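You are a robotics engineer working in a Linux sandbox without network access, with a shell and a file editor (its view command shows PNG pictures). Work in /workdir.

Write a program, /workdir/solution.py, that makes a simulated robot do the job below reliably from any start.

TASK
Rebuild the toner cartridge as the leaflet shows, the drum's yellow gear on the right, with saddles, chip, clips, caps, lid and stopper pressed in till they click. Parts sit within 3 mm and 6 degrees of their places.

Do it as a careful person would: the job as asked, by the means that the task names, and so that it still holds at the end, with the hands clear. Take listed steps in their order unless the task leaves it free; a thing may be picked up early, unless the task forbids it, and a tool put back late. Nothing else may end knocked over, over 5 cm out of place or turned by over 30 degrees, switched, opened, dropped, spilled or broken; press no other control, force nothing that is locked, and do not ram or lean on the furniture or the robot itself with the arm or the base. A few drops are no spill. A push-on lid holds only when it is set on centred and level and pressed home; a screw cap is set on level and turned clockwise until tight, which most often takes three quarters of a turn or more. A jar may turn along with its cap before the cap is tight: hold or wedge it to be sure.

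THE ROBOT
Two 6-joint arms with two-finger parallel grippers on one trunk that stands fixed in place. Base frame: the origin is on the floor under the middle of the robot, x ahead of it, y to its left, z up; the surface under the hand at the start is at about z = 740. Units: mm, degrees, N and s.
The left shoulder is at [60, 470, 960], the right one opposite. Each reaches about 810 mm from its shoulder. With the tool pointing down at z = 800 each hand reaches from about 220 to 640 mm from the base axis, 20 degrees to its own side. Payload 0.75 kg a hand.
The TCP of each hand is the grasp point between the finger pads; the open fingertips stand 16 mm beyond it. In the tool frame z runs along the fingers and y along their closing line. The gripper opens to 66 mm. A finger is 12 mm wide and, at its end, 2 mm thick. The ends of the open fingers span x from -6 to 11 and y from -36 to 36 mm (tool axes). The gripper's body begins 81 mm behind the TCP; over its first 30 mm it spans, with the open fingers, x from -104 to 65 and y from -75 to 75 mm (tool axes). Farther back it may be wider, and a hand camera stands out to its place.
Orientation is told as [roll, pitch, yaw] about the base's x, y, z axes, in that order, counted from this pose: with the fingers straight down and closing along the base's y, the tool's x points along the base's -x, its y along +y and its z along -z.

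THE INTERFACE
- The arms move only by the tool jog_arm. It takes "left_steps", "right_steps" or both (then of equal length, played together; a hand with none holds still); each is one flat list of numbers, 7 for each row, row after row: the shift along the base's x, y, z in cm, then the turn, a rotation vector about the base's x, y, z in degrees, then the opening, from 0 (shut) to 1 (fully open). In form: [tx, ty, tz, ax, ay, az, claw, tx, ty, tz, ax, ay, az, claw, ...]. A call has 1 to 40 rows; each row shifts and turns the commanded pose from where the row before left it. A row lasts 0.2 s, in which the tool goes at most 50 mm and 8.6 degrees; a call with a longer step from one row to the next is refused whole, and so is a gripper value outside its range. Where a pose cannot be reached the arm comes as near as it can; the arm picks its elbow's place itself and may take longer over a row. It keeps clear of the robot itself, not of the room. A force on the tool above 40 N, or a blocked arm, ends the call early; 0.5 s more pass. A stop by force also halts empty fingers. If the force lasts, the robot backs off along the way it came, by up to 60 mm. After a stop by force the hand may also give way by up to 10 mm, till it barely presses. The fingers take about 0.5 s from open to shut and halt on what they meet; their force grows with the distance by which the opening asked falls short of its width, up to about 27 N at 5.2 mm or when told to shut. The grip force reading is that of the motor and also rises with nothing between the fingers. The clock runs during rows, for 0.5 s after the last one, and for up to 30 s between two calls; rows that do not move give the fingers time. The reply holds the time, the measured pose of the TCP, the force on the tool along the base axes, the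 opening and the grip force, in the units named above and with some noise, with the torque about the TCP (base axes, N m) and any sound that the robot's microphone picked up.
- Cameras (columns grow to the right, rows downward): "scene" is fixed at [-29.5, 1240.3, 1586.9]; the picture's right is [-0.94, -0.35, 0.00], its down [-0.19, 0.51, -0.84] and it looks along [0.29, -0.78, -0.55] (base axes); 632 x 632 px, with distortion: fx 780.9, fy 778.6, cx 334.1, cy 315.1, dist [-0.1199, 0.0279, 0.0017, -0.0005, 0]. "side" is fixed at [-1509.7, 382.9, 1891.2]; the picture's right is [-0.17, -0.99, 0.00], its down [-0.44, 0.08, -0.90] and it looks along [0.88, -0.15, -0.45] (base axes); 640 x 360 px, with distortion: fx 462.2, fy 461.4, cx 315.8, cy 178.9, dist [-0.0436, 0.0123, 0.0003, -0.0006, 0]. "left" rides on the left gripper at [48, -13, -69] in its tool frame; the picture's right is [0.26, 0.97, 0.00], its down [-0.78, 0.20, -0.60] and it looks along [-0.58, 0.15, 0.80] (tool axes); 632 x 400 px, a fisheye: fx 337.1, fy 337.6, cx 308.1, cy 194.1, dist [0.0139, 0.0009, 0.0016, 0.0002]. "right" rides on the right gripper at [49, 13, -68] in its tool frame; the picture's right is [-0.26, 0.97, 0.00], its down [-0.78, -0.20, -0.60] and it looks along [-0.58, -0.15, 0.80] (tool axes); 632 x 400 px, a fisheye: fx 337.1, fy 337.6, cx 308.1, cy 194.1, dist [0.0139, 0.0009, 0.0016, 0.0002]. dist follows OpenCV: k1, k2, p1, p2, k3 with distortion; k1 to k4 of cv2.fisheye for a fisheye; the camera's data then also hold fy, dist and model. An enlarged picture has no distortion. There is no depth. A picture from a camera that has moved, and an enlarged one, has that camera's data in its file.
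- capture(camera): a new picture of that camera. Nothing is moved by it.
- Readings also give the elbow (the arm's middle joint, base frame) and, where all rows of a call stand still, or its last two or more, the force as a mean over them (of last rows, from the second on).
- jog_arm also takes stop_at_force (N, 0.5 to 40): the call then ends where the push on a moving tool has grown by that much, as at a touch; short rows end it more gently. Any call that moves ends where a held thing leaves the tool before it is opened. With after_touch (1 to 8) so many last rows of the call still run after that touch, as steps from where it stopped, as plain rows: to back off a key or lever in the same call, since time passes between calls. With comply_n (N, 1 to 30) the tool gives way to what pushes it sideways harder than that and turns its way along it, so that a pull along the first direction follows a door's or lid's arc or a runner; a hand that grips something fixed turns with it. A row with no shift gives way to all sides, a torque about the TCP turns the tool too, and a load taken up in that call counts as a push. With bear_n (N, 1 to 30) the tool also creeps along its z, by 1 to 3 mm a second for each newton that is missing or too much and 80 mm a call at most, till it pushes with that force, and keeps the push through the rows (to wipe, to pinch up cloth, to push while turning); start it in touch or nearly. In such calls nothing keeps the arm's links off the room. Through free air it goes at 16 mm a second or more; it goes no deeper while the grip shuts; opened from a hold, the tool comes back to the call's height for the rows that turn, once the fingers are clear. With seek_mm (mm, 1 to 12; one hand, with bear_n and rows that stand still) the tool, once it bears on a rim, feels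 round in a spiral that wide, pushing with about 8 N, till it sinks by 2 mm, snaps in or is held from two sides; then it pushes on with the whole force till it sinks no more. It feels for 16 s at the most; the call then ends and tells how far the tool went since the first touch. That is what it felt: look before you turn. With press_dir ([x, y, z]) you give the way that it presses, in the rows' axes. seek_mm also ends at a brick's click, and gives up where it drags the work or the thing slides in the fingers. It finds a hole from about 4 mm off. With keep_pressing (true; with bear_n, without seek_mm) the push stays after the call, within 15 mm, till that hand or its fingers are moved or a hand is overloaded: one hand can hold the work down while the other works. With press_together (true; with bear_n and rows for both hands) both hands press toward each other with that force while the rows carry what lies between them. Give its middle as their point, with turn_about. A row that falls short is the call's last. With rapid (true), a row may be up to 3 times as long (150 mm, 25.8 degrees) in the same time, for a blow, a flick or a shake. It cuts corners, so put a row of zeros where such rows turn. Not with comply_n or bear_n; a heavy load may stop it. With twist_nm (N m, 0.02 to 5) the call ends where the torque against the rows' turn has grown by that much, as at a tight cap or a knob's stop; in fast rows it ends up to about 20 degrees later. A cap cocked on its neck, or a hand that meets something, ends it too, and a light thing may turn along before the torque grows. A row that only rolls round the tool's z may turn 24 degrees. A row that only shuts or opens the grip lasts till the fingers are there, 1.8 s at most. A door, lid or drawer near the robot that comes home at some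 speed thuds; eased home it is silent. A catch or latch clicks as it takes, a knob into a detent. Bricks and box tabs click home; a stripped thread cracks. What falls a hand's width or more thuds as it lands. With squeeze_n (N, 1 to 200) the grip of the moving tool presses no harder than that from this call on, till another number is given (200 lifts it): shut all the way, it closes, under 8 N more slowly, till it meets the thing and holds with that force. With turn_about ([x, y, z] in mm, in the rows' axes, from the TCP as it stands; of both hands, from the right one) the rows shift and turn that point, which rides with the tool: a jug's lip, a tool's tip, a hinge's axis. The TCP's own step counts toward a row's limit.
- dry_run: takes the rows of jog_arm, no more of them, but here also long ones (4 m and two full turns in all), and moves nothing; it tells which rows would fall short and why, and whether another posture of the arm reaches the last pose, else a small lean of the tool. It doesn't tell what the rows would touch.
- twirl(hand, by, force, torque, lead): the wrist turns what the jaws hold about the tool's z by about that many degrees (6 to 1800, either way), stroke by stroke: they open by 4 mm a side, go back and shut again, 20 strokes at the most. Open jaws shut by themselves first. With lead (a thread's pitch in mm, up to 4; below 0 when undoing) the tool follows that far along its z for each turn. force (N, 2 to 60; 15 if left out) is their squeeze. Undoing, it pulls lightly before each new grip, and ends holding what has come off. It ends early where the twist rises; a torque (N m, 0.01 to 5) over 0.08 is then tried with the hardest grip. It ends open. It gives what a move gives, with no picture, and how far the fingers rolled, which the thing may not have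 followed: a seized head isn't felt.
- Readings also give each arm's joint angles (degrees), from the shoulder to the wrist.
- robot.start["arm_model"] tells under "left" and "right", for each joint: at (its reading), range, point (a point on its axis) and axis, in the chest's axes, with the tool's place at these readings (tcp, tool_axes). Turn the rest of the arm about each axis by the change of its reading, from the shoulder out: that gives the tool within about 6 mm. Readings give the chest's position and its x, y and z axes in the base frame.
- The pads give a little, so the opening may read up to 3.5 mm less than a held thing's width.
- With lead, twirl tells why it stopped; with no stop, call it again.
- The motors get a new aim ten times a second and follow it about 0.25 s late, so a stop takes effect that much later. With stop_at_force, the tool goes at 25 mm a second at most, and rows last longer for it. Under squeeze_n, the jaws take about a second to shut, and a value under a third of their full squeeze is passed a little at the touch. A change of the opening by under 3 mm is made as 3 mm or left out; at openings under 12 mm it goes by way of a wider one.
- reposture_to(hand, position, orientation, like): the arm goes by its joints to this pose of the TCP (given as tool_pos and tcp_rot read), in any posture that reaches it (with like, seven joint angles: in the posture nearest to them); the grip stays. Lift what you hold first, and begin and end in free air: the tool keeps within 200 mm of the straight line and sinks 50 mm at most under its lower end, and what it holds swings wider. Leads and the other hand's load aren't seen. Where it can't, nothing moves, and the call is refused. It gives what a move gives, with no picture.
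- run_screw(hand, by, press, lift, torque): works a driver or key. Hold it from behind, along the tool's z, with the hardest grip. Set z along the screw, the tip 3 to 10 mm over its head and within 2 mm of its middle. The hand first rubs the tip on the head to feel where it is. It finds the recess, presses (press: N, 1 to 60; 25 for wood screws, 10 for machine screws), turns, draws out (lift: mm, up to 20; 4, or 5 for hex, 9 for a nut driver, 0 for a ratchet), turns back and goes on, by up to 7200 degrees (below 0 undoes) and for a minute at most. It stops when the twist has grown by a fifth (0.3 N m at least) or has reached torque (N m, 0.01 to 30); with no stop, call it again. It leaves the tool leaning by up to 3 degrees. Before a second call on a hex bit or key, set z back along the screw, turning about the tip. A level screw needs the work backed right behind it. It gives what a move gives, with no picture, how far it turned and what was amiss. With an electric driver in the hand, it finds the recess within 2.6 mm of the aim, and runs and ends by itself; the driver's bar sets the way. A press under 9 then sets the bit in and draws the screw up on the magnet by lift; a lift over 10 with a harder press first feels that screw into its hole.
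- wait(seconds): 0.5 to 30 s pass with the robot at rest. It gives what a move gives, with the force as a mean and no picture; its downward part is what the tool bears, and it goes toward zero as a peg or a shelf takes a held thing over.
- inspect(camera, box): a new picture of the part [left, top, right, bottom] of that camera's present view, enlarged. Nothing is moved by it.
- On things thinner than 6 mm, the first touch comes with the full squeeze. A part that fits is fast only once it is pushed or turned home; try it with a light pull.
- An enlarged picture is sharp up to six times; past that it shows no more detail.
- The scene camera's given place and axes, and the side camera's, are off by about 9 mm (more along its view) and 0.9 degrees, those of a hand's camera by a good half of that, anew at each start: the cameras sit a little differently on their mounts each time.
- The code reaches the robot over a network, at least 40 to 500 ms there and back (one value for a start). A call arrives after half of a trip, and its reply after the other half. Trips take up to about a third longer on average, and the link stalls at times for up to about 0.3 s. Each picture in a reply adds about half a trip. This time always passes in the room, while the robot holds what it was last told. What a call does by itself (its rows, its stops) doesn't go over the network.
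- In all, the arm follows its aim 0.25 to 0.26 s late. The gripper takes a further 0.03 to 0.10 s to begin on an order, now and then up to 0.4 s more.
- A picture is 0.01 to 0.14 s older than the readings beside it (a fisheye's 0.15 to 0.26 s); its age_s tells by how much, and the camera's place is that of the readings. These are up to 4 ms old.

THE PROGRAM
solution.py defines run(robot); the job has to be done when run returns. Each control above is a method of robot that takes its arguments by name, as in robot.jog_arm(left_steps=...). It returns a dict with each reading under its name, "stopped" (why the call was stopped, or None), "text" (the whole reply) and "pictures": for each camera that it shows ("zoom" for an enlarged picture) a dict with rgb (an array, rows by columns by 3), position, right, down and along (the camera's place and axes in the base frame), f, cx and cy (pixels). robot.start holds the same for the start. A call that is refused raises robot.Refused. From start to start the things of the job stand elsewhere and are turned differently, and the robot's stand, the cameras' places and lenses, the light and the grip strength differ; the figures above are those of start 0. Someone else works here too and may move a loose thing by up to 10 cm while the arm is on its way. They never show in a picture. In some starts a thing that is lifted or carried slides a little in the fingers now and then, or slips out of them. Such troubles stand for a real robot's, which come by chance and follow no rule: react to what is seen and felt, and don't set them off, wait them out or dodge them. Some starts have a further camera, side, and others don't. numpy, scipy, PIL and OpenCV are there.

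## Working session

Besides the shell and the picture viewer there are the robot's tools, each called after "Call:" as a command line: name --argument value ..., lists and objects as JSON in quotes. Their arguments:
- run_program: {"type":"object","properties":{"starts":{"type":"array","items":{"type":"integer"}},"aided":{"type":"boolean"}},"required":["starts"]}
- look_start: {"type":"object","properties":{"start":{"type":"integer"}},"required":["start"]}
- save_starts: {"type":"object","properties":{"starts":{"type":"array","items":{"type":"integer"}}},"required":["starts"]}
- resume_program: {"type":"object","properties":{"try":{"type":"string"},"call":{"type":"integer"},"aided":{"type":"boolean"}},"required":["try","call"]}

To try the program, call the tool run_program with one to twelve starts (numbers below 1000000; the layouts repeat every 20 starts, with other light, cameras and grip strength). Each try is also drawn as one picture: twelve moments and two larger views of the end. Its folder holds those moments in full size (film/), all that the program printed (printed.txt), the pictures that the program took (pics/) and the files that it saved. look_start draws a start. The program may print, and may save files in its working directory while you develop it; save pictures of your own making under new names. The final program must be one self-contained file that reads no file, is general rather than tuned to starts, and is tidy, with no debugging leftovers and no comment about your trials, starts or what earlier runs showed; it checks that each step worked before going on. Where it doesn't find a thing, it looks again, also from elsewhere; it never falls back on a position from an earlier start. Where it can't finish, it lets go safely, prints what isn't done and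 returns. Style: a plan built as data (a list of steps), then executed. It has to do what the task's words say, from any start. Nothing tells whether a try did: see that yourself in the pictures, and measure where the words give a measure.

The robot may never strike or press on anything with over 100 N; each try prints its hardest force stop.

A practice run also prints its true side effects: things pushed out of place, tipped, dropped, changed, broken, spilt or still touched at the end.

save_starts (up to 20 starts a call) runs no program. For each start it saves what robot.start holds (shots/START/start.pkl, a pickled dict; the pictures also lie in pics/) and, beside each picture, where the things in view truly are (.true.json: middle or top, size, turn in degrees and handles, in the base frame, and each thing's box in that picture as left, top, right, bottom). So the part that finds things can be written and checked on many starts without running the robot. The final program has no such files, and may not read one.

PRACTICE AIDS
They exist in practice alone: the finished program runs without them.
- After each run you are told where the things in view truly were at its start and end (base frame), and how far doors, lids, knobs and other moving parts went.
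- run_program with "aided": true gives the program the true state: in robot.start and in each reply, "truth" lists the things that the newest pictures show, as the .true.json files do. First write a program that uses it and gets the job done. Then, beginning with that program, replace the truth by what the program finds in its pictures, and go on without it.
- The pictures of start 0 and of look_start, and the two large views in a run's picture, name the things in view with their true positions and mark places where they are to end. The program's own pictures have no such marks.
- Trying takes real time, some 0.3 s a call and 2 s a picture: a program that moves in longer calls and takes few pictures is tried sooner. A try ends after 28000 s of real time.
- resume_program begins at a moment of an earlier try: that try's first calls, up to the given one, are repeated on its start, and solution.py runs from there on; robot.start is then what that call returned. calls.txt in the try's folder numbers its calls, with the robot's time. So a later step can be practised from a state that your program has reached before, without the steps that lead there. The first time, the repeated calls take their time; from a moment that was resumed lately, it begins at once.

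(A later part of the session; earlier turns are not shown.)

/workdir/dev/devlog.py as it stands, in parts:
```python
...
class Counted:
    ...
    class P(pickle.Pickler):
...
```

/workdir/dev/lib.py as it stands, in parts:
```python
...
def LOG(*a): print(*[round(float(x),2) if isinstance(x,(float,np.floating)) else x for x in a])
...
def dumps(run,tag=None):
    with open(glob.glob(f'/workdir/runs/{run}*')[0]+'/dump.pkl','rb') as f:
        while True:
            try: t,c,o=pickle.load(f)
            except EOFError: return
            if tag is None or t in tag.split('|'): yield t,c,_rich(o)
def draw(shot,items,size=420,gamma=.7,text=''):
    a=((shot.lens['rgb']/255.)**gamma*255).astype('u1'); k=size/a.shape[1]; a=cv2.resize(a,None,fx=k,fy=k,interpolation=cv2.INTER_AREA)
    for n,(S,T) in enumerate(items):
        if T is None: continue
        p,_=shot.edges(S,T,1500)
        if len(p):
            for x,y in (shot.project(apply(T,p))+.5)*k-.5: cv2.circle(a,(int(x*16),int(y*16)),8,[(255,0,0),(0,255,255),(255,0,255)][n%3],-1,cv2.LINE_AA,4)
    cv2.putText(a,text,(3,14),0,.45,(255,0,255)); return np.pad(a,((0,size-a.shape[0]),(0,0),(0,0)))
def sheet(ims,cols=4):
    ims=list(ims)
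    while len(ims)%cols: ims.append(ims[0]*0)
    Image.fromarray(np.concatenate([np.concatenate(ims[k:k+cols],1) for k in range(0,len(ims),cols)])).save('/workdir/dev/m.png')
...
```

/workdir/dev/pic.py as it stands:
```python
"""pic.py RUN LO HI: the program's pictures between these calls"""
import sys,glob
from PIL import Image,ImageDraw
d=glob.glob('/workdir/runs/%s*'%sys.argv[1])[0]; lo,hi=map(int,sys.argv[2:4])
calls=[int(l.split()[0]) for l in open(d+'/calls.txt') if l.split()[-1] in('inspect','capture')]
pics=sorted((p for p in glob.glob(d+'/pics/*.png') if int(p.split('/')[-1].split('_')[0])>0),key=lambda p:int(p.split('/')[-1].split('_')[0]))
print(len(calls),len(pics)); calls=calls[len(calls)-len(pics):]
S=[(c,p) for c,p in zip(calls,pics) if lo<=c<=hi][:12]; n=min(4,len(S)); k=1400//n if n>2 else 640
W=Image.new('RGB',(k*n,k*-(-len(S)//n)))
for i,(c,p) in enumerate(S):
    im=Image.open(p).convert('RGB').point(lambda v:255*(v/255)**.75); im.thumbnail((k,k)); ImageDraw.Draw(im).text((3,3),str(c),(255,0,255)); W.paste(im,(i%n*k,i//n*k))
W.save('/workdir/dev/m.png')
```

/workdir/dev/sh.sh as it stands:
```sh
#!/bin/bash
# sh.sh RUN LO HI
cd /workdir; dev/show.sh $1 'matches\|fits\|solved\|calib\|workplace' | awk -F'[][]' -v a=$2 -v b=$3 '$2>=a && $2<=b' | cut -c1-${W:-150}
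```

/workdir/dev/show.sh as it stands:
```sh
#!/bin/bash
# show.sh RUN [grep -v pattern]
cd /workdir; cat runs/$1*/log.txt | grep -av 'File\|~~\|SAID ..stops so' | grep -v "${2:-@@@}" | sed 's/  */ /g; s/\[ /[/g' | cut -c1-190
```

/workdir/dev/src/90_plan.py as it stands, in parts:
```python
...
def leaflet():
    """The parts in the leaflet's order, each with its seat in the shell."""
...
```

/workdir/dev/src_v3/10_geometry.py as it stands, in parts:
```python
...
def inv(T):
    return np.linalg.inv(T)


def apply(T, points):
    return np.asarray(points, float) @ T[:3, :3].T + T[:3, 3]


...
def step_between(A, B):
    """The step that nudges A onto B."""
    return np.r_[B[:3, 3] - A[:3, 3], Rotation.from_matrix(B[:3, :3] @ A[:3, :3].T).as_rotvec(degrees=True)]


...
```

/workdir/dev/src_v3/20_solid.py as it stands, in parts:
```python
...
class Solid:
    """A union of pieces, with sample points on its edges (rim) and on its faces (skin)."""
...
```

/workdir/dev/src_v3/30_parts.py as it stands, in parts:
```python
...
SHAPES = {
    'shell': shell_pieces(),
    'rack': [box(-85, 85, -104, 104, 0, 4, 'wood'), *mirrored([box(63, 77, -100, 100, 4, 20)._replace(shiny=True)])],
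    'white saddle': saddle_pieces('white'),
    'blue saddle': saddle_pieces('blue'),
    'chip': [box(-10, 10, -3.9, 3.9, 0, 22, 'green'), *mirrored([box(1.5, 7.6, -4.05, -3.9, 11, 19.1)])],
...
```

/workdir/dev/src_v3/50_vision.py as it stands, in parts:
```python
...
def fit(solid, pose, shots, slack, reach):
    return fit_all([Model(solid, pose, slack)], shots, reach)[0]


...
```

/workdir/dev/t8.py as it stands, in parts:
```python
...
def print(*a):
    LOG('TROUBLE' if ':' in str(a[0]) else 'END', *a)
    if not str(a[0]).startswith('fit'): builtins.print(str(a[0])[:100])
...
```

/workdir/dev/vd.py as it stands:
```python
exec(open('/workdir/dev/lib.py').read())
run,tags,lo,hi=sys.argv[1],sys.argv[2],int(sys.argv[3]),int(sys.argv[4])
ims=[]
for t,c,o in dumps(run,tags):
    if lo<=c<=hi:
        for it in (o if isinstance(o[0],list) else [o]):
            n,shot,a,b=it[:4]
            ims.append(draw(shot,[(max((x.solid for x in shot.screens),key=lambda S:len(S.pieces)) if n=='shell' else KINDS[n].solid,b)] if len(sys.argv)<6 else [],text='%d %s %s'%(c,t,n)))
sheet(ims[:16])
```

View /workdir/dev/m.png

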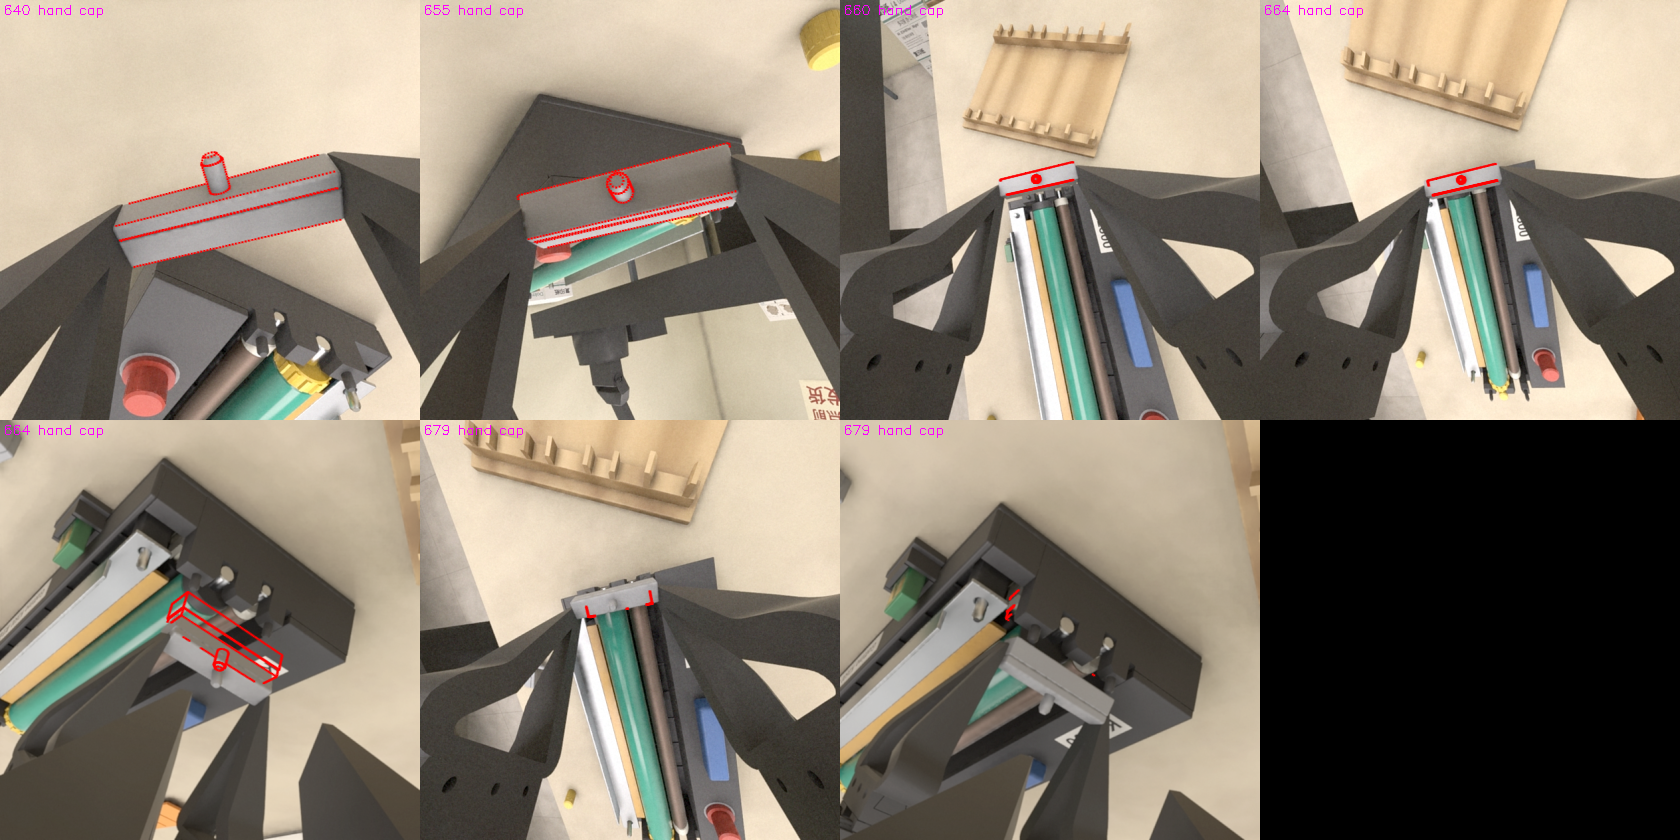

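```bash
cd /workdir; cat > dev/big.py <<'E'
import re,sys,glob
for d in sorted(glob.glob('/workdir/runs/%s*'%sys.argv[1])):
    L=open(d+'/log.txt',errors='ignore').read().split('\n'); shell={l.split()[0] for l in L if re.match(r'\[\d+\]\s+shell ',l)}; n=0; own=None
    for l in L:
        if ' fits ' in l: own=(own or [])+[l]; 
        m=re.match(r'(\[\d+\])\s+in hand (.*?) ([\d.]+) \[(.*)\]',l)
        if m and m[1] not in shell:
            v=[float(x) for x in m[4].split()]; n+=1
            if max(map(abs,v[:3]))>2.2 or max(map(abs,v[3:]))>4 or float(m[3])<.65: print(d[-7:],m[1],m[2],m[3],v,[re.sub(' +',' ',o.split('fits')[1])[:12] for o in own if o.startswith(m[1])])
    print(d[-7:],n,'close-ups')
E
python3 dev/big.py 040; python3 -c "
from PIL import Image; import glob
print({Image.open(p).size for p in glob.glob('/workdir/runs/040_start46/pics/*.png')})" | cut -c1-400
```

```text
start45 [784] cap 0.71 [-3.58, -0.91, 3.29, -0.41, -19.18, -0.04] [' [0.62]', ' [0.62 0.47 ']
start45 27 close-ups
start46 [195] white saddle 0.66 [-1.58, -0.35, 0.65, 0.45, -13.37, 0.24] [' [0.66]']
start46 [197] white saddle 0.88 [0.62, 0.0, 1.23, 1.29, 6.44, 0.42] [' [0.88]']
start46 25 close-ups
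start47 [878] cap 0.85 [-0.58, 0.1, 0.45, -0.11, -5.23, 0.14] [' [0.85]']
start47 39 close-ups
start48 [727] cap 0.7 [3.09, 0.39, -3.56, 0.11, 3.92, 0.33] [' [0.7]']
start48 34 close-ups
start49 29 close-ups
start50 [806] stopper 0.56 [-0.48, 0.07, 1.43, -0.26, 1.71, -0.01] [' [0.56]', ' [0.56 0.42 ']
start50 35 close-ups
start51 [817] clip 0.52 [-3.86, 2.18, -0.59, 0.43, -9.53, 0.4] [' [0.43]', ' [0.43 0.23 ']
start51 [982] clip 0.59 [-0.15, 0.2, -0.01, 0.14, 0.82, -0.09] [' [0.59]', ' [0.59 0.45 ']
start51 [1012] clip 0.74 [0.23, -0.17, -1.38, 0.5, -28.87, 0.24] [' [0.37]', ' [0.37 0.57 ']
start51 45 close-ups
start52 [237] cap 0.88 [-2.74, -0.26, 2.15, -0.47, -0.98, -0.05] [' [0.63]', ' [0.63 0.62 ']
start52 [241] cap 0.95 [1.02, 0.44, -2.35, 0.28, 2.41, 0.18] [' [0.95]']
start52 [518] drum 0.94 [-0.0, 0.4, -2.34, -0.13, 0.41, -0.63] [' [0.94]']
start52 [730] drum 0.83 [-1.09, 0.41, -2.25, 0.12, 0.54, -0.16] [' [0.83]']
start52 [1085] cap 0.54 [2.38, -0.05, 3.62, -0.09, 13.83, 0.43] [' [0.18]', ' [0.18 0.26 ']
start52 [1090] cap 0.54 [-8.3, -0.39, 6.45, -0.14, 0.92, 0.16] [' [0.33]', ' [0.33 0.16 ']
start52 39 close-ups
{(640, 360), (632, 400), (632, 632)}
```

```bash
cd /workdir; f() { echo "== $1"; W=125 dev/sh.sh 040_start$1 $2 $3 | grep -av 'press [0-9]\|approach\|joint\| take '; }; f 47 565 579; f 48 238 252; f 48 895 952; f 50 280 301; f 50 478 500
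```

```text
== 47
[567] shell [-0.08 -0.14 0.13 -0.02 -0.03 0.08] [-0.1 -0.53 0.89 0.07 -0.04 0.03]
[567] in hand auger 0.49 [-4.79 -0.01 0.92 -0.25 4.39 -0.1 ] 12.7
[567] rests [-5.36 -0.77 20.56 -4.41 -0.72 -1.43]
[570] shell [-0.34 0.44 -1.14 0.06 0.05 -0.01] [0.03 -0.53 0.74 0.08 -0.03 -0.03]
[570] in hand auger 0.46 [-1.82 0.04 -0.27 -0.26 -0.71 0.11] 12.7
[573] down (1, 0) [0.33 0.78 10.6 0.34 -1.22 10.87]
[576] shell [0.26 0.37 1.21 -0.08 -0.02 -0.01] [0.41 -0.83 1.78 0.04 -0.09 0.05]
[576] in hand auger 0.71 [0.12 -0.13 0.95 -0.24 6.57 0.03] 12.7
[576] rests [1.23 0.78 25.43 2.87 0.19 -3.36]
[579] shell [-0.1 -0.69 -0.19 0.02 0.05 -0.03] [0.02 -1.54 0.67 0.09 -0.04 -0.06]
[579] in hand auger 0.53 [1.04 0.02 0.16 -0.2 0.03 0.2 ] 12.7
[579] TROUBLE fit the auger: the auger sits askew in the fingers
== 48
[240] find shell 0.71 [0.32 -1.13 0.55 -0. 0.11 -0.27]
[240] plan chip 7.04 L(265,55,up1)0°w20=0.2 L(280,210,up1)0°w20=0.4 L(280,210,up1)45°w20=1.3 L(275,60,up2)45°w20=2.0 L(275,60
[245] last look chip 0.95 [-0.67 -1.01 -0.58 0.01 -0.02 -0.01]
[248] close in 0.51 [-0.12 -0.74 0.51]
[252] TROUBLE fit the chip: the fingers missed the chip
== 48
[896] shell [-0.64 0.91 1.21 -0.11 0.04 -0.25]
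[896] in hand clip 0.79 [-0.09 -0.11 0.44 0.01 0.39 -0.01] 11.8
[899] observer True
[901] shell [0.28 0.01 -0.26 0.05 0.01 -0.04] [1.07 -0.01 -0.77 0.14 -0. -0.57]
[901] in hand clip 0.82 [0.29 0.07 -0.61 0.03 -0.05 -0. ] 11.8
[905] down (0, 0) [0.28 0.59 4.77 0.28 0.59 4.77]
[908] SAID ['heard: snap']
[909] pressed True [0.9 0.21 0.19 0.9 0.21 0.19]
[910] SAID ['heard: pop']
[914] find shell 0.7 [-0.39 -1.24 -0.04 -0.09 0.14 0.94]
[914] TROUBLE fit the clip: the clip has come out again
[916] STEP 15 fit the clip
[918] find shell 0.69 [0.45 -0.36 0.51 0.05 0.03 -0.12]
[920] recognise clip 1.23 0.35 [352.28 -120.43 780.1 ] [-0. 0. 1.] 1
[920] plan clip 0.5 R(352,-120,up2)0°w13=0.3 R(351,-119,up2)0°w13=0.2
[924] last look clip 1.3 [-1.01 1.47 1.12 -0. -0.08 8.9 ]
[928] close in -0.06 [0.12 -0.73 -0.06]
[929] gripped 12.0 13 [0.09 -0.67 -0.26 -0.16 -0.17 0.54]
[930] SAID ['stopped in row 9 (right hand): the held thing left the tool; the commanded pose is now the measured one']
[930] TROUBLE fit the clip: the right arm was stopped: stopped in row 9 (right hand): the held thing left the tool; the comma
[935] STEP 15 fit the clip
[937] find shell 0.66 [-3.15 -4.55 1.15 0.15 0.45 0.25]
[939] recognise clip 0.79 0.19 [342.54 -113.92 813.42] [-0. -0. 1.] -1
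[939] plan clip 1.32 L(342,-113,up2)30°w13=0.6 L(348,-124,up2)30°w13=0.8
[944] last look clip 0.81 [8.31 -1.27 -0.45 -0.01 -0.02 1.92]
[946] close in -0.2 [-0.23 -0.14 -0.15]
[950] TROUBLE fit the clip: the fingers missed the clip
[952] STEP 15 fit the clip
== 50
[280] in hand chip 0.88 [0.56 -0.23 -1.58 -0.22 0.24 0.24] 18.9
[283] in hand chip 0.95 [0.53 0.16 -0.75 0.02 0.43 -0.05] 18.9
[286] close in 2.22 [0.12 2.35 2.22]
[289] plan chip 0.62 R(495,-117,up2)0°w20=0.1 R(469,-58,up2)0°w20=0.5
[292] last look chip 1.25 [0.36 1.99 -0.05 0.11 0.05 0.55]
[296] close in -0.02 [1.3 0.49 -0.02]
[297] gripped 18.9 20 [1.2 0.43 -0.12 0.23 -0.37 0.25]
[299] in hand chip 0.97 [0.92 -0.07 -0.69 -0.79 -0.86 -0.17] 18.9
[301] shell [1.27 0.64 0.73 0.13 -0.05 0.11]
[301] in hand chip 0.91 [0.72 0.19 -0.4 -0.31 2.97 -0.63] 18.9
[301] TROUBLE fit the chip: the chip sits askew in the fingers
== 50
[478] shell [0.17 0.28 0.07 0.03 -0.08 0.07] [-0.11 -1.1 0.04 -0.01 0.18 0.1 ]
[478] in hand developer roller 0.72 [-1.55 0.15 -2.46 -0.08 -0.43 0.32] 12.9
[480] down (0, 0) [-1.91 -0.74 4.58 -1.93 0.43 2.35]
[484] shell [0.07 -0.16 -0.05 0.01 0. -0.03] [0.13 -1.42 0.13 -0.01 0.17 -0.03]
[484] in hand developer roller 0.57 [-3.82 0.7 9.66 -0.02 5.38 0.38] 12.9
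[484] rests [1.44 0.8 3.97 0.14 0.68 -22.14]
[489] shell [-4.35 1.72 0.38 0.03 0.13 -0.2 ] [-2.75 -1.34 0.21 -0.04 0.24 -0.21]
[489] seated 0.45 [0.06 -3.84 -0.59 0.05 -5.76 -0.35]
[496] find shell 0.58 [0.89 -2.11 -0.05 0.89 -0.53 0.13]
[498] observer True
[500] shell [0.6 0.51 -0.57 0.13 0.01 -0.25] [0.26 0.19 0.21 0.02 0.03 -0.3 ]
[500] seated 0.56 [-0.11 -1.63 19.52 -0.83 1.34 0.33]
[500] TROUBLE fit the developer roller: the developer roller has not sunk into its seat
```

```bash
cd /workdir; W=140 dev/sh.sh 040_start48 903 914; grep -a 'heard' runs/040_start*/log.txt | grep -av "\['heard: snap'\]" | cut -c1-120; sed -n '905,935p' runs/040_start48/calls.txt | cut -c1-160; ls runs/040_start48 | grep -v state; python3 dev/pic.py 040_start48 900 945
```

```text
[904] approach 3 0.58
[905] down (0, 0) [0.28 0.59 4.77 0.28 0.59 4.77]
[906] press 4 [-1.12 -0.83 -3.39] [1. 2.3 3.2] 11.8
[907] press 8 [-1.04 -0.82 -3.69] [-0.8 0.3 12.6] 11.8
[908] SAID ['heard: snap']
[908] press 12 [-0.5 -0.52 -4.68] [0.3 3.2 17.1] 11.8
[909] pressed True [0.9 0.21 0.19 0.9 0.21 0.19]
[910] SAID ['heard: pop']
[914] find shell 0.7 [-0.39 -1.24 -0.04 -0.09 0.14 0.94]
[914] TROUBLE fit the clip: the clip has come out again
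runs/040_start47/log.txt:[842]     SAID ['heard: pop']
runs/040_start48/log.txt:[910]     SAID ['heard: pop']
runs/040_start52/log.txt:[1093]     SAID ['heard: thud, thud']
905 3179.8 s jog_arm
906 3181.2 s jog_arm
907 3182.6 s jog_arm
908 3183.9 s jog_arm
909 3185.1 s jog_arm
910 3186.5 s jog_arm
911 3189.5 s jog_arm
912 3192.4 s jog_arm
913 3201.0 s jog_arm
914 3201.3 s inspect
915 3205.8 s jog_arm
916 3207.1 s jog_arm
917 3209.2 s jog_arm
918 3209.5 s inspect
919 3214.7 s jog_arm
920 3214.9 s inspect
921 3225.0 s jog_arm
922 3227.6 s jog_arm
923 3235.8 s jog_arm
924 3236.1 s inspect
925 3241.2 s jog_arm
926 3243.9 s jog_arm
927 3247.1 s jog_arm
928 3248.4 s jog_arm
929 3250.0 s jog_arm
930 3252.9 s jog_arm
931 3254.3 s jog_arm
932 3255.6 s jog_arm
933 3257.2 s jog_arm
934 3260.2 s jog_arm
935 3263.2 s jog_arm
calls.txt
dump.pkl
film
film.png
log.txt
pics
printed.txt
solution.py
295 295
```

View /workdir/dev/m.png

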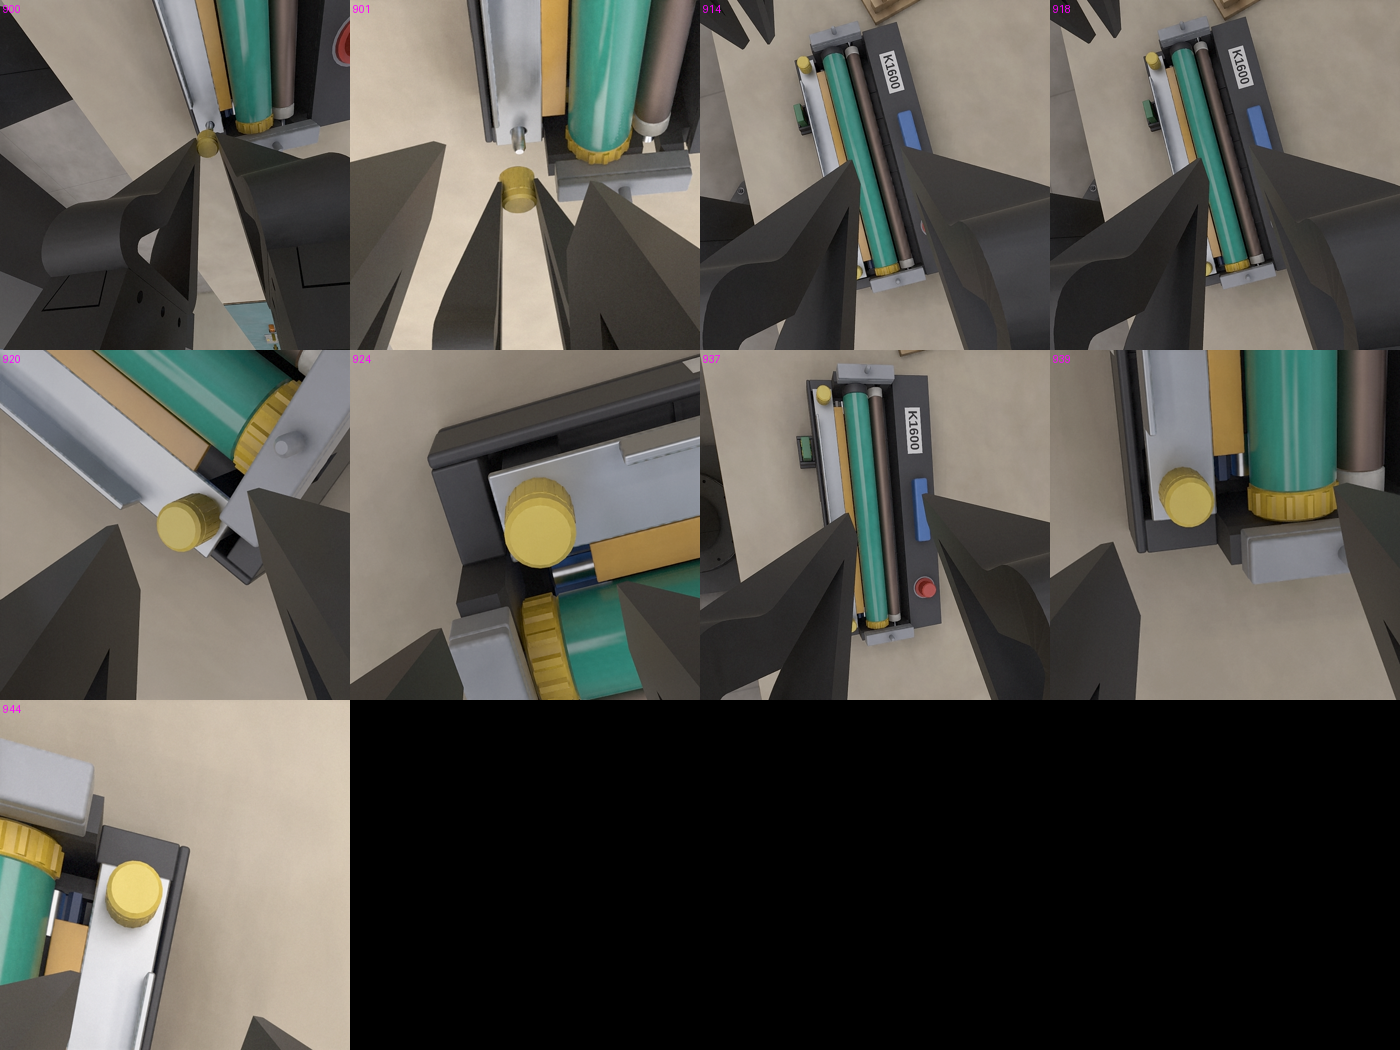

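```bash
cd /workdir; W=140 dev/sh.sh 040_start47 826 848 | grep -av 'approach\|joint'; cat > dev/t_c.py <<'E'
exec(open('/workdir/dev/lib.py').read())
L=LOG; LOG=lambda *a:None
run='040_start48'; P=leaflet()
items=[(c,it[1],it[3]) for t,c,o in dumps(run,'shell') if 895<c<903 for it in o]
last=items[-1][2]
items+=[(c,o[1],None) for t,c,o in dumps(run,'recognise') if 915<c<946]
ims=[]
for c,shot,sp in items:
    S=max((x for x in shot.screens),key=lambda b:len(b.solid.pieces)); sp=S.pose if sp is None else sp
    shot.screens=[b for b in shot.screens if b is not S]
    others=Solid(SHAPES['shell']+[q._replace(a=apply(p.seat,q.a),b=apply(p.seat,q.b)) for p in P[:10] for q in p.solid.pieces],1.5)
    sp,f=fit(others,sp,[shot],(4,4,3,.3,.3,1),3); sp,f=fit(others,sp,[shot],(4,4,3,.3,.3,1),1)
    cp,g=fit(P[11].solid,sp@P[11].seat,[shot],(.1,.1,2,2,2,.2),1.5)
    L(c,f,g,step_between(P[11].seat,inv(sp)@cp)); ims.append(draw(shot,[],size=560,text=str(c)))
sheet(ims[2:],3)
E
python3 dev/t_c.py
```

```text
[826] shell [0.44 -0.7 0.67 -0.01 -0.01 -0.13]
[826] in hand cap 0.91 [0.17 -0.15 -0.33 0.12 0.15 -0.01] 51.5
[829] observer True
[831] shell [0.37 -0.26 0.02 -0.05 -0. -0.01] [0.02 -0.9 -0.15 -0. -0.08 0.37]
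[831] in hand cap 0.74 [0.01 0.04 0.7 0.23 3.11 -0.27] 51.5
[836] down (0, 0) [-0.2 -0.37 3.92 -0.2 -0.37 3.92]
[837] press 4 [0.9 -0.06 -2.82] [-1.9 0.6 5.5] 51.5
[838] press 8 [0.57 0.28 -4.04] [-2. 3. 12.9] 51.5
[839] press 12 [0.67 0.28 -4.14] [-5.1 4.7 20.3] 51.5
[840] press 16 [0.76 0.28 -4.24] [-4.3 5.2 24.5] 51.5
[841] SAID ['heard: snap']
[841] press 20 [0.94 0.23 -4.23] [-3.6 7. 30.4] 51.5
[842] SAID ['heard: pop']
[842] pressed False [0.02 0.57 -0.19 0.02 0.57 -0.19]
[844] shell [0.66 -0.05 -0.75 0.23 0.1 0.02] [-0.14 -1.02 -0.37 -0.03 -0.05 0.16]
[844] in hand cap 0.78 [0.12 0. 0.37 0.25 2.33 0.21] 51.5
[844] rests [-0.07 0.02 -0.4 -0.07 0.02 -0.4 ]
[845] SAID ['heard: snap']
[847] higher [0.7 0.28 3.15 -0. -0.13 0.08] 51.1
[848] pressed True [-0.07 -0.09 -0.5 -0.07 -0.09 -0.5 ]
896 0.6 0.72 [ 0.22 -0.05 -0.43 -0.01 -1.11 -0.01]
901 0.57 0.72 [ 0.35 -0.28  0.18 -1.33 -1.72 -0.07]
901 0.54 0.75 [-0.09 -0.01  0.3  -0.06  0.49  0.02]
920 0.5 0.73 [ 0.09 -0.16  2.06 -0.91 -0.5   0.06]
924 0.56 0.74 [ 0.06 -0.01  1.14 -0.08 -0.42  0.03]
939 0.54 0.87 [ 0.22  0.16  1.69  0.94 -1.16  0.01]
944 0.57 0.79 [ 0.15 -0.02  1.4  -0.16 -0.86 -0.01]
```

View /workdir/dev/m.png

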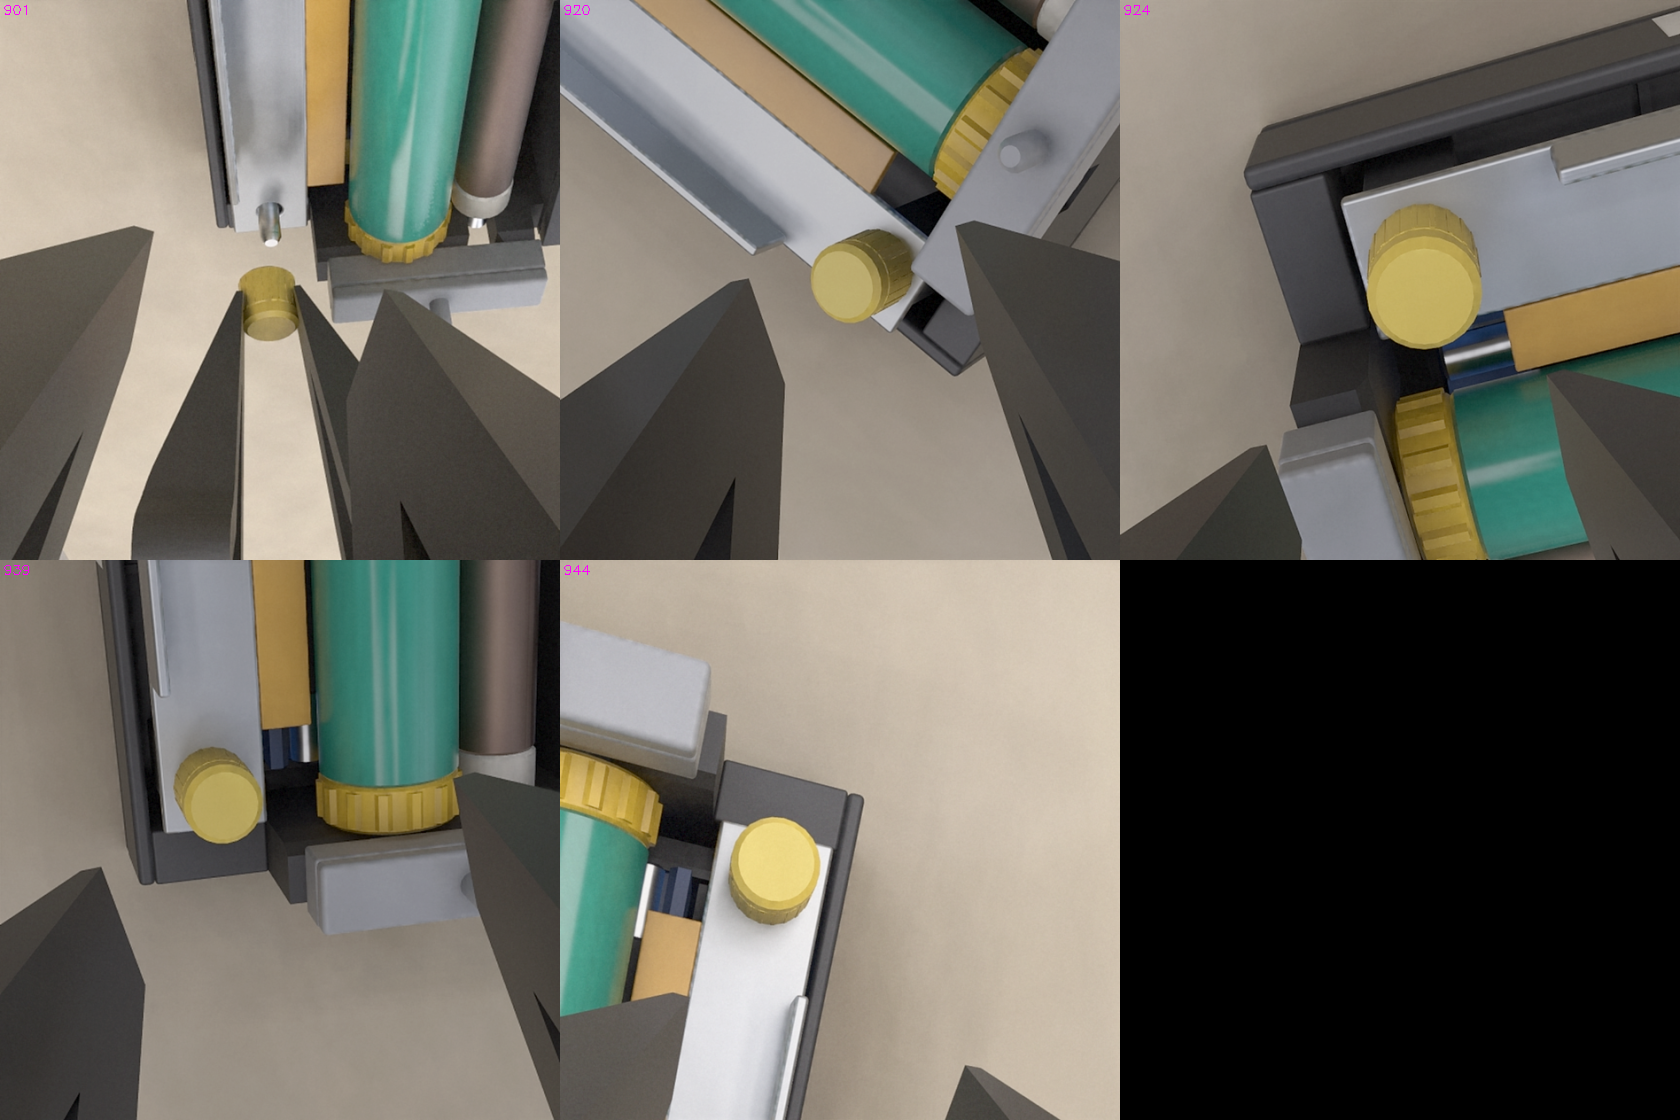

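```bash
cd /workdir; f() { echo "== $1"; W=135 dev/sh.sh 040_start$1 $2 $3 | grep -av 'press [0-9]\|joint'; }; f 46 168 177; f 48 243 252;  f 51 700 709; f 51 1160 1200; f 52 505 545 | grep -av 'approach\|shell'; f 45 575 600; f 52 145 170
```

```text
== 46
[168] last look white saddle 1.3 [-2.2 -2.73 0.4 -0.06 -0.01 -0.16]
[168] take white saddle left 26 [-2.22 -2.74 0.41 -0.06 -0.01 -0.16]
[175] approach 7 0.37
[176] close in 3.34 [1.38 -1.56 3.35]
[177] TROUBLE fit the chip: the fingers met something beside the white saddle
== 48
[245] last look chip 0.95 [-0.67 -1.01 -0.58 0.01 -0.02 -0.01]
[245] take chip left 32 [-0.67 -1.01 -0.57 0.01 -0.02 -0.01]
[247] approach 2 0.8
[248] close in 0.51 [-0.12 -0.74 0.51]
[252] TROUBLE fit the chip: the fingers missed the chip
== 51
[702] find shell 0.63 [-0.78 -0.56 0.7 0.25 0.29 -0.15]
[702] STATE 13
[702] STEP 13 fit the cap
[702] plan cap 5.16 R(296,-66,up0)0°w52=0.1 R(292,-114,up0)0°w52=0.1 R(292,-114,up0)38°w52=1.1 R(390,-106,up2)52°w52=2.4
[706] last look cap 1.0 [0.2 0.78 -0.44 0.03 0. -0.13]
[706] take cap right 64 [0.21 0.76 -0.43 0.03 0. -0.13]
[707] approach 1 0.45
[708] close in 3.4 [-0.01 0.81 3.4 ]
[709] TROUBLE fit the cap: the fingers met something beside the cap
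== 51
[1162] last look cover 1.39 [-2.46 0.49 -0.62 0.04 0.01 -0.06]
[1162] take cover right 60 [-2.45 0.48 -0.62 0.04 0.01 -0.06]
[1166] approach 4 0.77
[1167] close in 3.47 [0.94 1.49 3.36]
[1168] TROUBLE fit the cover: the fingers met something beside the cover
[1171] STEP 16 fit the cover
[1174] find shell 0.65 [-0.31 -0.59 0.12 0.17 0.32 0.08]
[1176] recognise cover 1.39 1.39 [613.44 -273.35 744.28] [0. 0. 1.] -69
[1176] plan cover 2.15 R(613,-273,up2)0°w48=1.8 R(398,11,up2)0°w48=0.4
[1178] last look cover 1.31 [-1.34 -0.7 -0.24 0.12 0.05 0.04]
[1178] take cover right 60 [-1.34 -0.74 -0.18 0.12 0.05 0.04]
[1181] approach 3 0.66
[1182] close in 3.95 [0.27 -0.19 3.95]
[1183] TROUBLE fit the cover: the fingers met something beside the cover
[1186] STEP 16 fit the cover
[1188] find shell 0.64 [-0.09 0.87 0.12 0.23 0.34 0.04]
[1190] recognise cover 1.38 1.38 [611.65 -274.33 744.04] [0. 0. 1.] -69
[1190] plan cover 1.94 R(611,-274,up2)0°w48=1.6 R(398,12,up2)0°w48=0.4
[1193] last look cover 1.4 [1.41 1.53 0.13 0.03 0. 0. ]
[1193] take cover right 60 [1.41 1.52 0.15 0.03 0. 0. ]
[1196] approach 3 0.36
[1197] close in 0.92 [-0.49 0.11 0.92]
[1198] gripped 47.2 48 [-0.18 0.34 0.72 -0.06 -0.01 0.21]
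[1200] in hand cover 0.97 [-0.05 0.25 -0.03 -0.02 -0.21 0.34] 47.2
== 52
[505] seated 0.95 [0.3 0.35 0.08 0.3 0.27 0.57]
[507] STATE 7
[507] STEP 7 fit the drum
[507] plan drum 0.34 L(541,281,up2)0°w24=0.1 L(383,0,up2)20°w24=0.3
[511] last look drum 1.23 [-0.42 -5.02 -3.54 0.02 -0.01 -0.05]
[511] take drum left 36 [-0.42 -5.02 -3.54 0.02 -0.01 -0.05]
[515] close in 0.87 [-0.08 -0.46 0.87]
[516] gripped 22.8 24 [0.24 -0.6 0.44 -0.15 0.07 -0.45]
[518] in hand drum 0.94 [-0. 0.4 -2.34 -0.13 0.41 -0.63] 22.8
[521] in hand drum 0.86 [-0.44 -0.18 -2.15 -0.08 0.77 -0.15] 22.8
[524] observer True
[526] in hand drum 0.66 [-0.74 0.29 0.74 -0.16 -1.25 0.3 ] 22.8
[529] down (0, 0) [-0.14 2.38 9.5 -0.15 0.94 8.35]
[533] in hand drum 0.79 [-2.54 0.02 0.21 -0.09 4.28 0.86] 22.8
[533] rests [1.53 1.07 19.14 0.78 0.13 -0.65]
[536] in hand drum 0.78 [-0.04 0.3 0.64 -0.21 -0.03 -0.02] 22.8
[541] down (0, 0) [1.37 2.8 8.82 1.35 -0.42 8.98]
[545] in hand drum 0.78 [-0.04 -0.19 -0.17 0.03 4.5 0.72] 22.8
[545] rests [2.59 1.28 19.13 1.86 0.03 -0.3 ]
== 45
[577] find shell 0.62 [-0.64 -0.12 0.21 0.11 0.42 -0.05]
[577] STATE 12
[577] STEP 12 fit the cap
[577] plan cap 5.26 L(264,8,up0)0°w52=0.1 L(302,144,up0)0°w52=0.2 L(302,144,up0)38°w52=1.1 L(398,98,up2)52°w52=2.4
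[581] last look cap 0.11 [14.38 0.21 -0.02 0. -0. -5.34]
[581] TROUBLE fit the cap: the cap is not where it was
[584] STEP 12 fit the cap
[586] find shell 0.63 [0.83 0.73 0.64 0.31 0.47 0.08]
[588] recognise cap 0.37 0.13 [287.5 10.41 766.38] [0. 1. -0.] -97
[600] candidate cap 0.81 [312.5 37.5 750.45]
== 52
[146] find shell 0.69 [-0.02 0.26 0.37 0.26 0.31 0.1 ]
[146] plan white saddle 5.7 L(380,132,up0)0°w14=0.1 L(262,80,up0)0°w14=0.2 R(262,80,up0)45°w14=2.0 R(372,108,up2)45°w14=2.0
[150] last look white saddle 0.0 [-1.15 -13.61 0. -0. -0. 7. ]
[150] TROUBLE fit the chip: the white saddle is not where it was
[153] STEP 2 fit the chip
[156] find shell 0.68 [-0.38 -1.11 -0.14 0.03 0.3 0.15]
[158] recognise white saddle 0.0 0.0 [371.18 115.81 747.49] [0. 0. 1.] 106
[170] candidate white saddle 0.74 [310. 102.5 747.5]
```

```bash
cd /workdir; W=135 dev/sh.sh 040_start52 545 790 | grep -a 'down\|rests\|plan\|seated'; python3 dev/vd.py 040_start52 hand 518 536
```

```text
[545] rests [2.59 1.28 19.13 1.86 0.03 -0.3 ]
[555] down (1, 0) [1.4 3.09 8.99 1.39 0.31 8.59]
[559] rests [3.54 1.5 20.15 2.81 -0.2 0.66]
[566] down (-1, 0) [-1.14 3.58 6.48 -1.15 1.73 7.12]
[570] rests [0.4 1.66 19.68 -0.76 2.7 -4.89]
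[578] down (0, 1) [1.08 3.45 7.11 1.05 -0.07 8.14]
[582] rests [0.64 0.54 19.34 -0.49 2.93 -4.84]
[591] down (0, -1) [1.8 2.03 11.57 1.78 -0.38 14.08]
[595] rests [0.08 0.65 19.31 -0.99 1.88 -4.34]
[609] plan drum 0.87 L(542,281,up2)0°w24=0.3 L(388,-4,up2)20°w24=0.6
[631] down (0, 0) [2.38 2.8 14.54 2.37 2.41 16.84]
[635] rests [1.26 0.1 20.55 0.39 0.58 -0.7 ]
[642] down (0, 0) [0.85 2.89 11.47 0.83 -0.12 11.92]
[646] rests [0.76 0.39 20.47 -0.48 3. -4.92]
[651] down (1, 0) [1.11 2.72 11.13 1.11 1.48 11.63]
[655] rests [-0.45 0.44 20.29 -1.66 2.92 -4.77]
[661] down (-1, 0) [1.22 2.95 10.46 1.2 1.02 12.77]
[665] rests [0.88 0.58 19.83 -0.29 2.9 -4.83]
[676] down (0, 1) [4.27 3.94 13.21 4.21 0.66 18.23]
[680] rests [1.52 1.13 19.29 1.29 0.76 8.14]
[717] plan drum 1.1 L(548,279,up2)15°w24=0.4 L(403,-15,up2)25°w24=0.7
[742] down (0, 0) [0.85 2.64 6.64 0.84 0.35 8.01]
[746] rests [2.86 -0.05 20.34 2.08 0.48 0.11]
[751] down (0, 0) [1.16 4.97 10.92 1.14 3.92 14.05]
[755] rests [0.28 0.5 20.01 -0.77 3.23 -3.26]
[763] down (1, 0) [2.2 2.51 7.75 2.18 -0.3 8.6 ]
[767] rests [4.61 -1.09 21.52 3.63 0.89 -1.04]
[776] down (-1, 0) [-0.28 2.17 7.47 -0.29 0.27 7.55]
[780] rests [1.68 0.85 19.19 0.91 -0.17 -0.8 ]
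```

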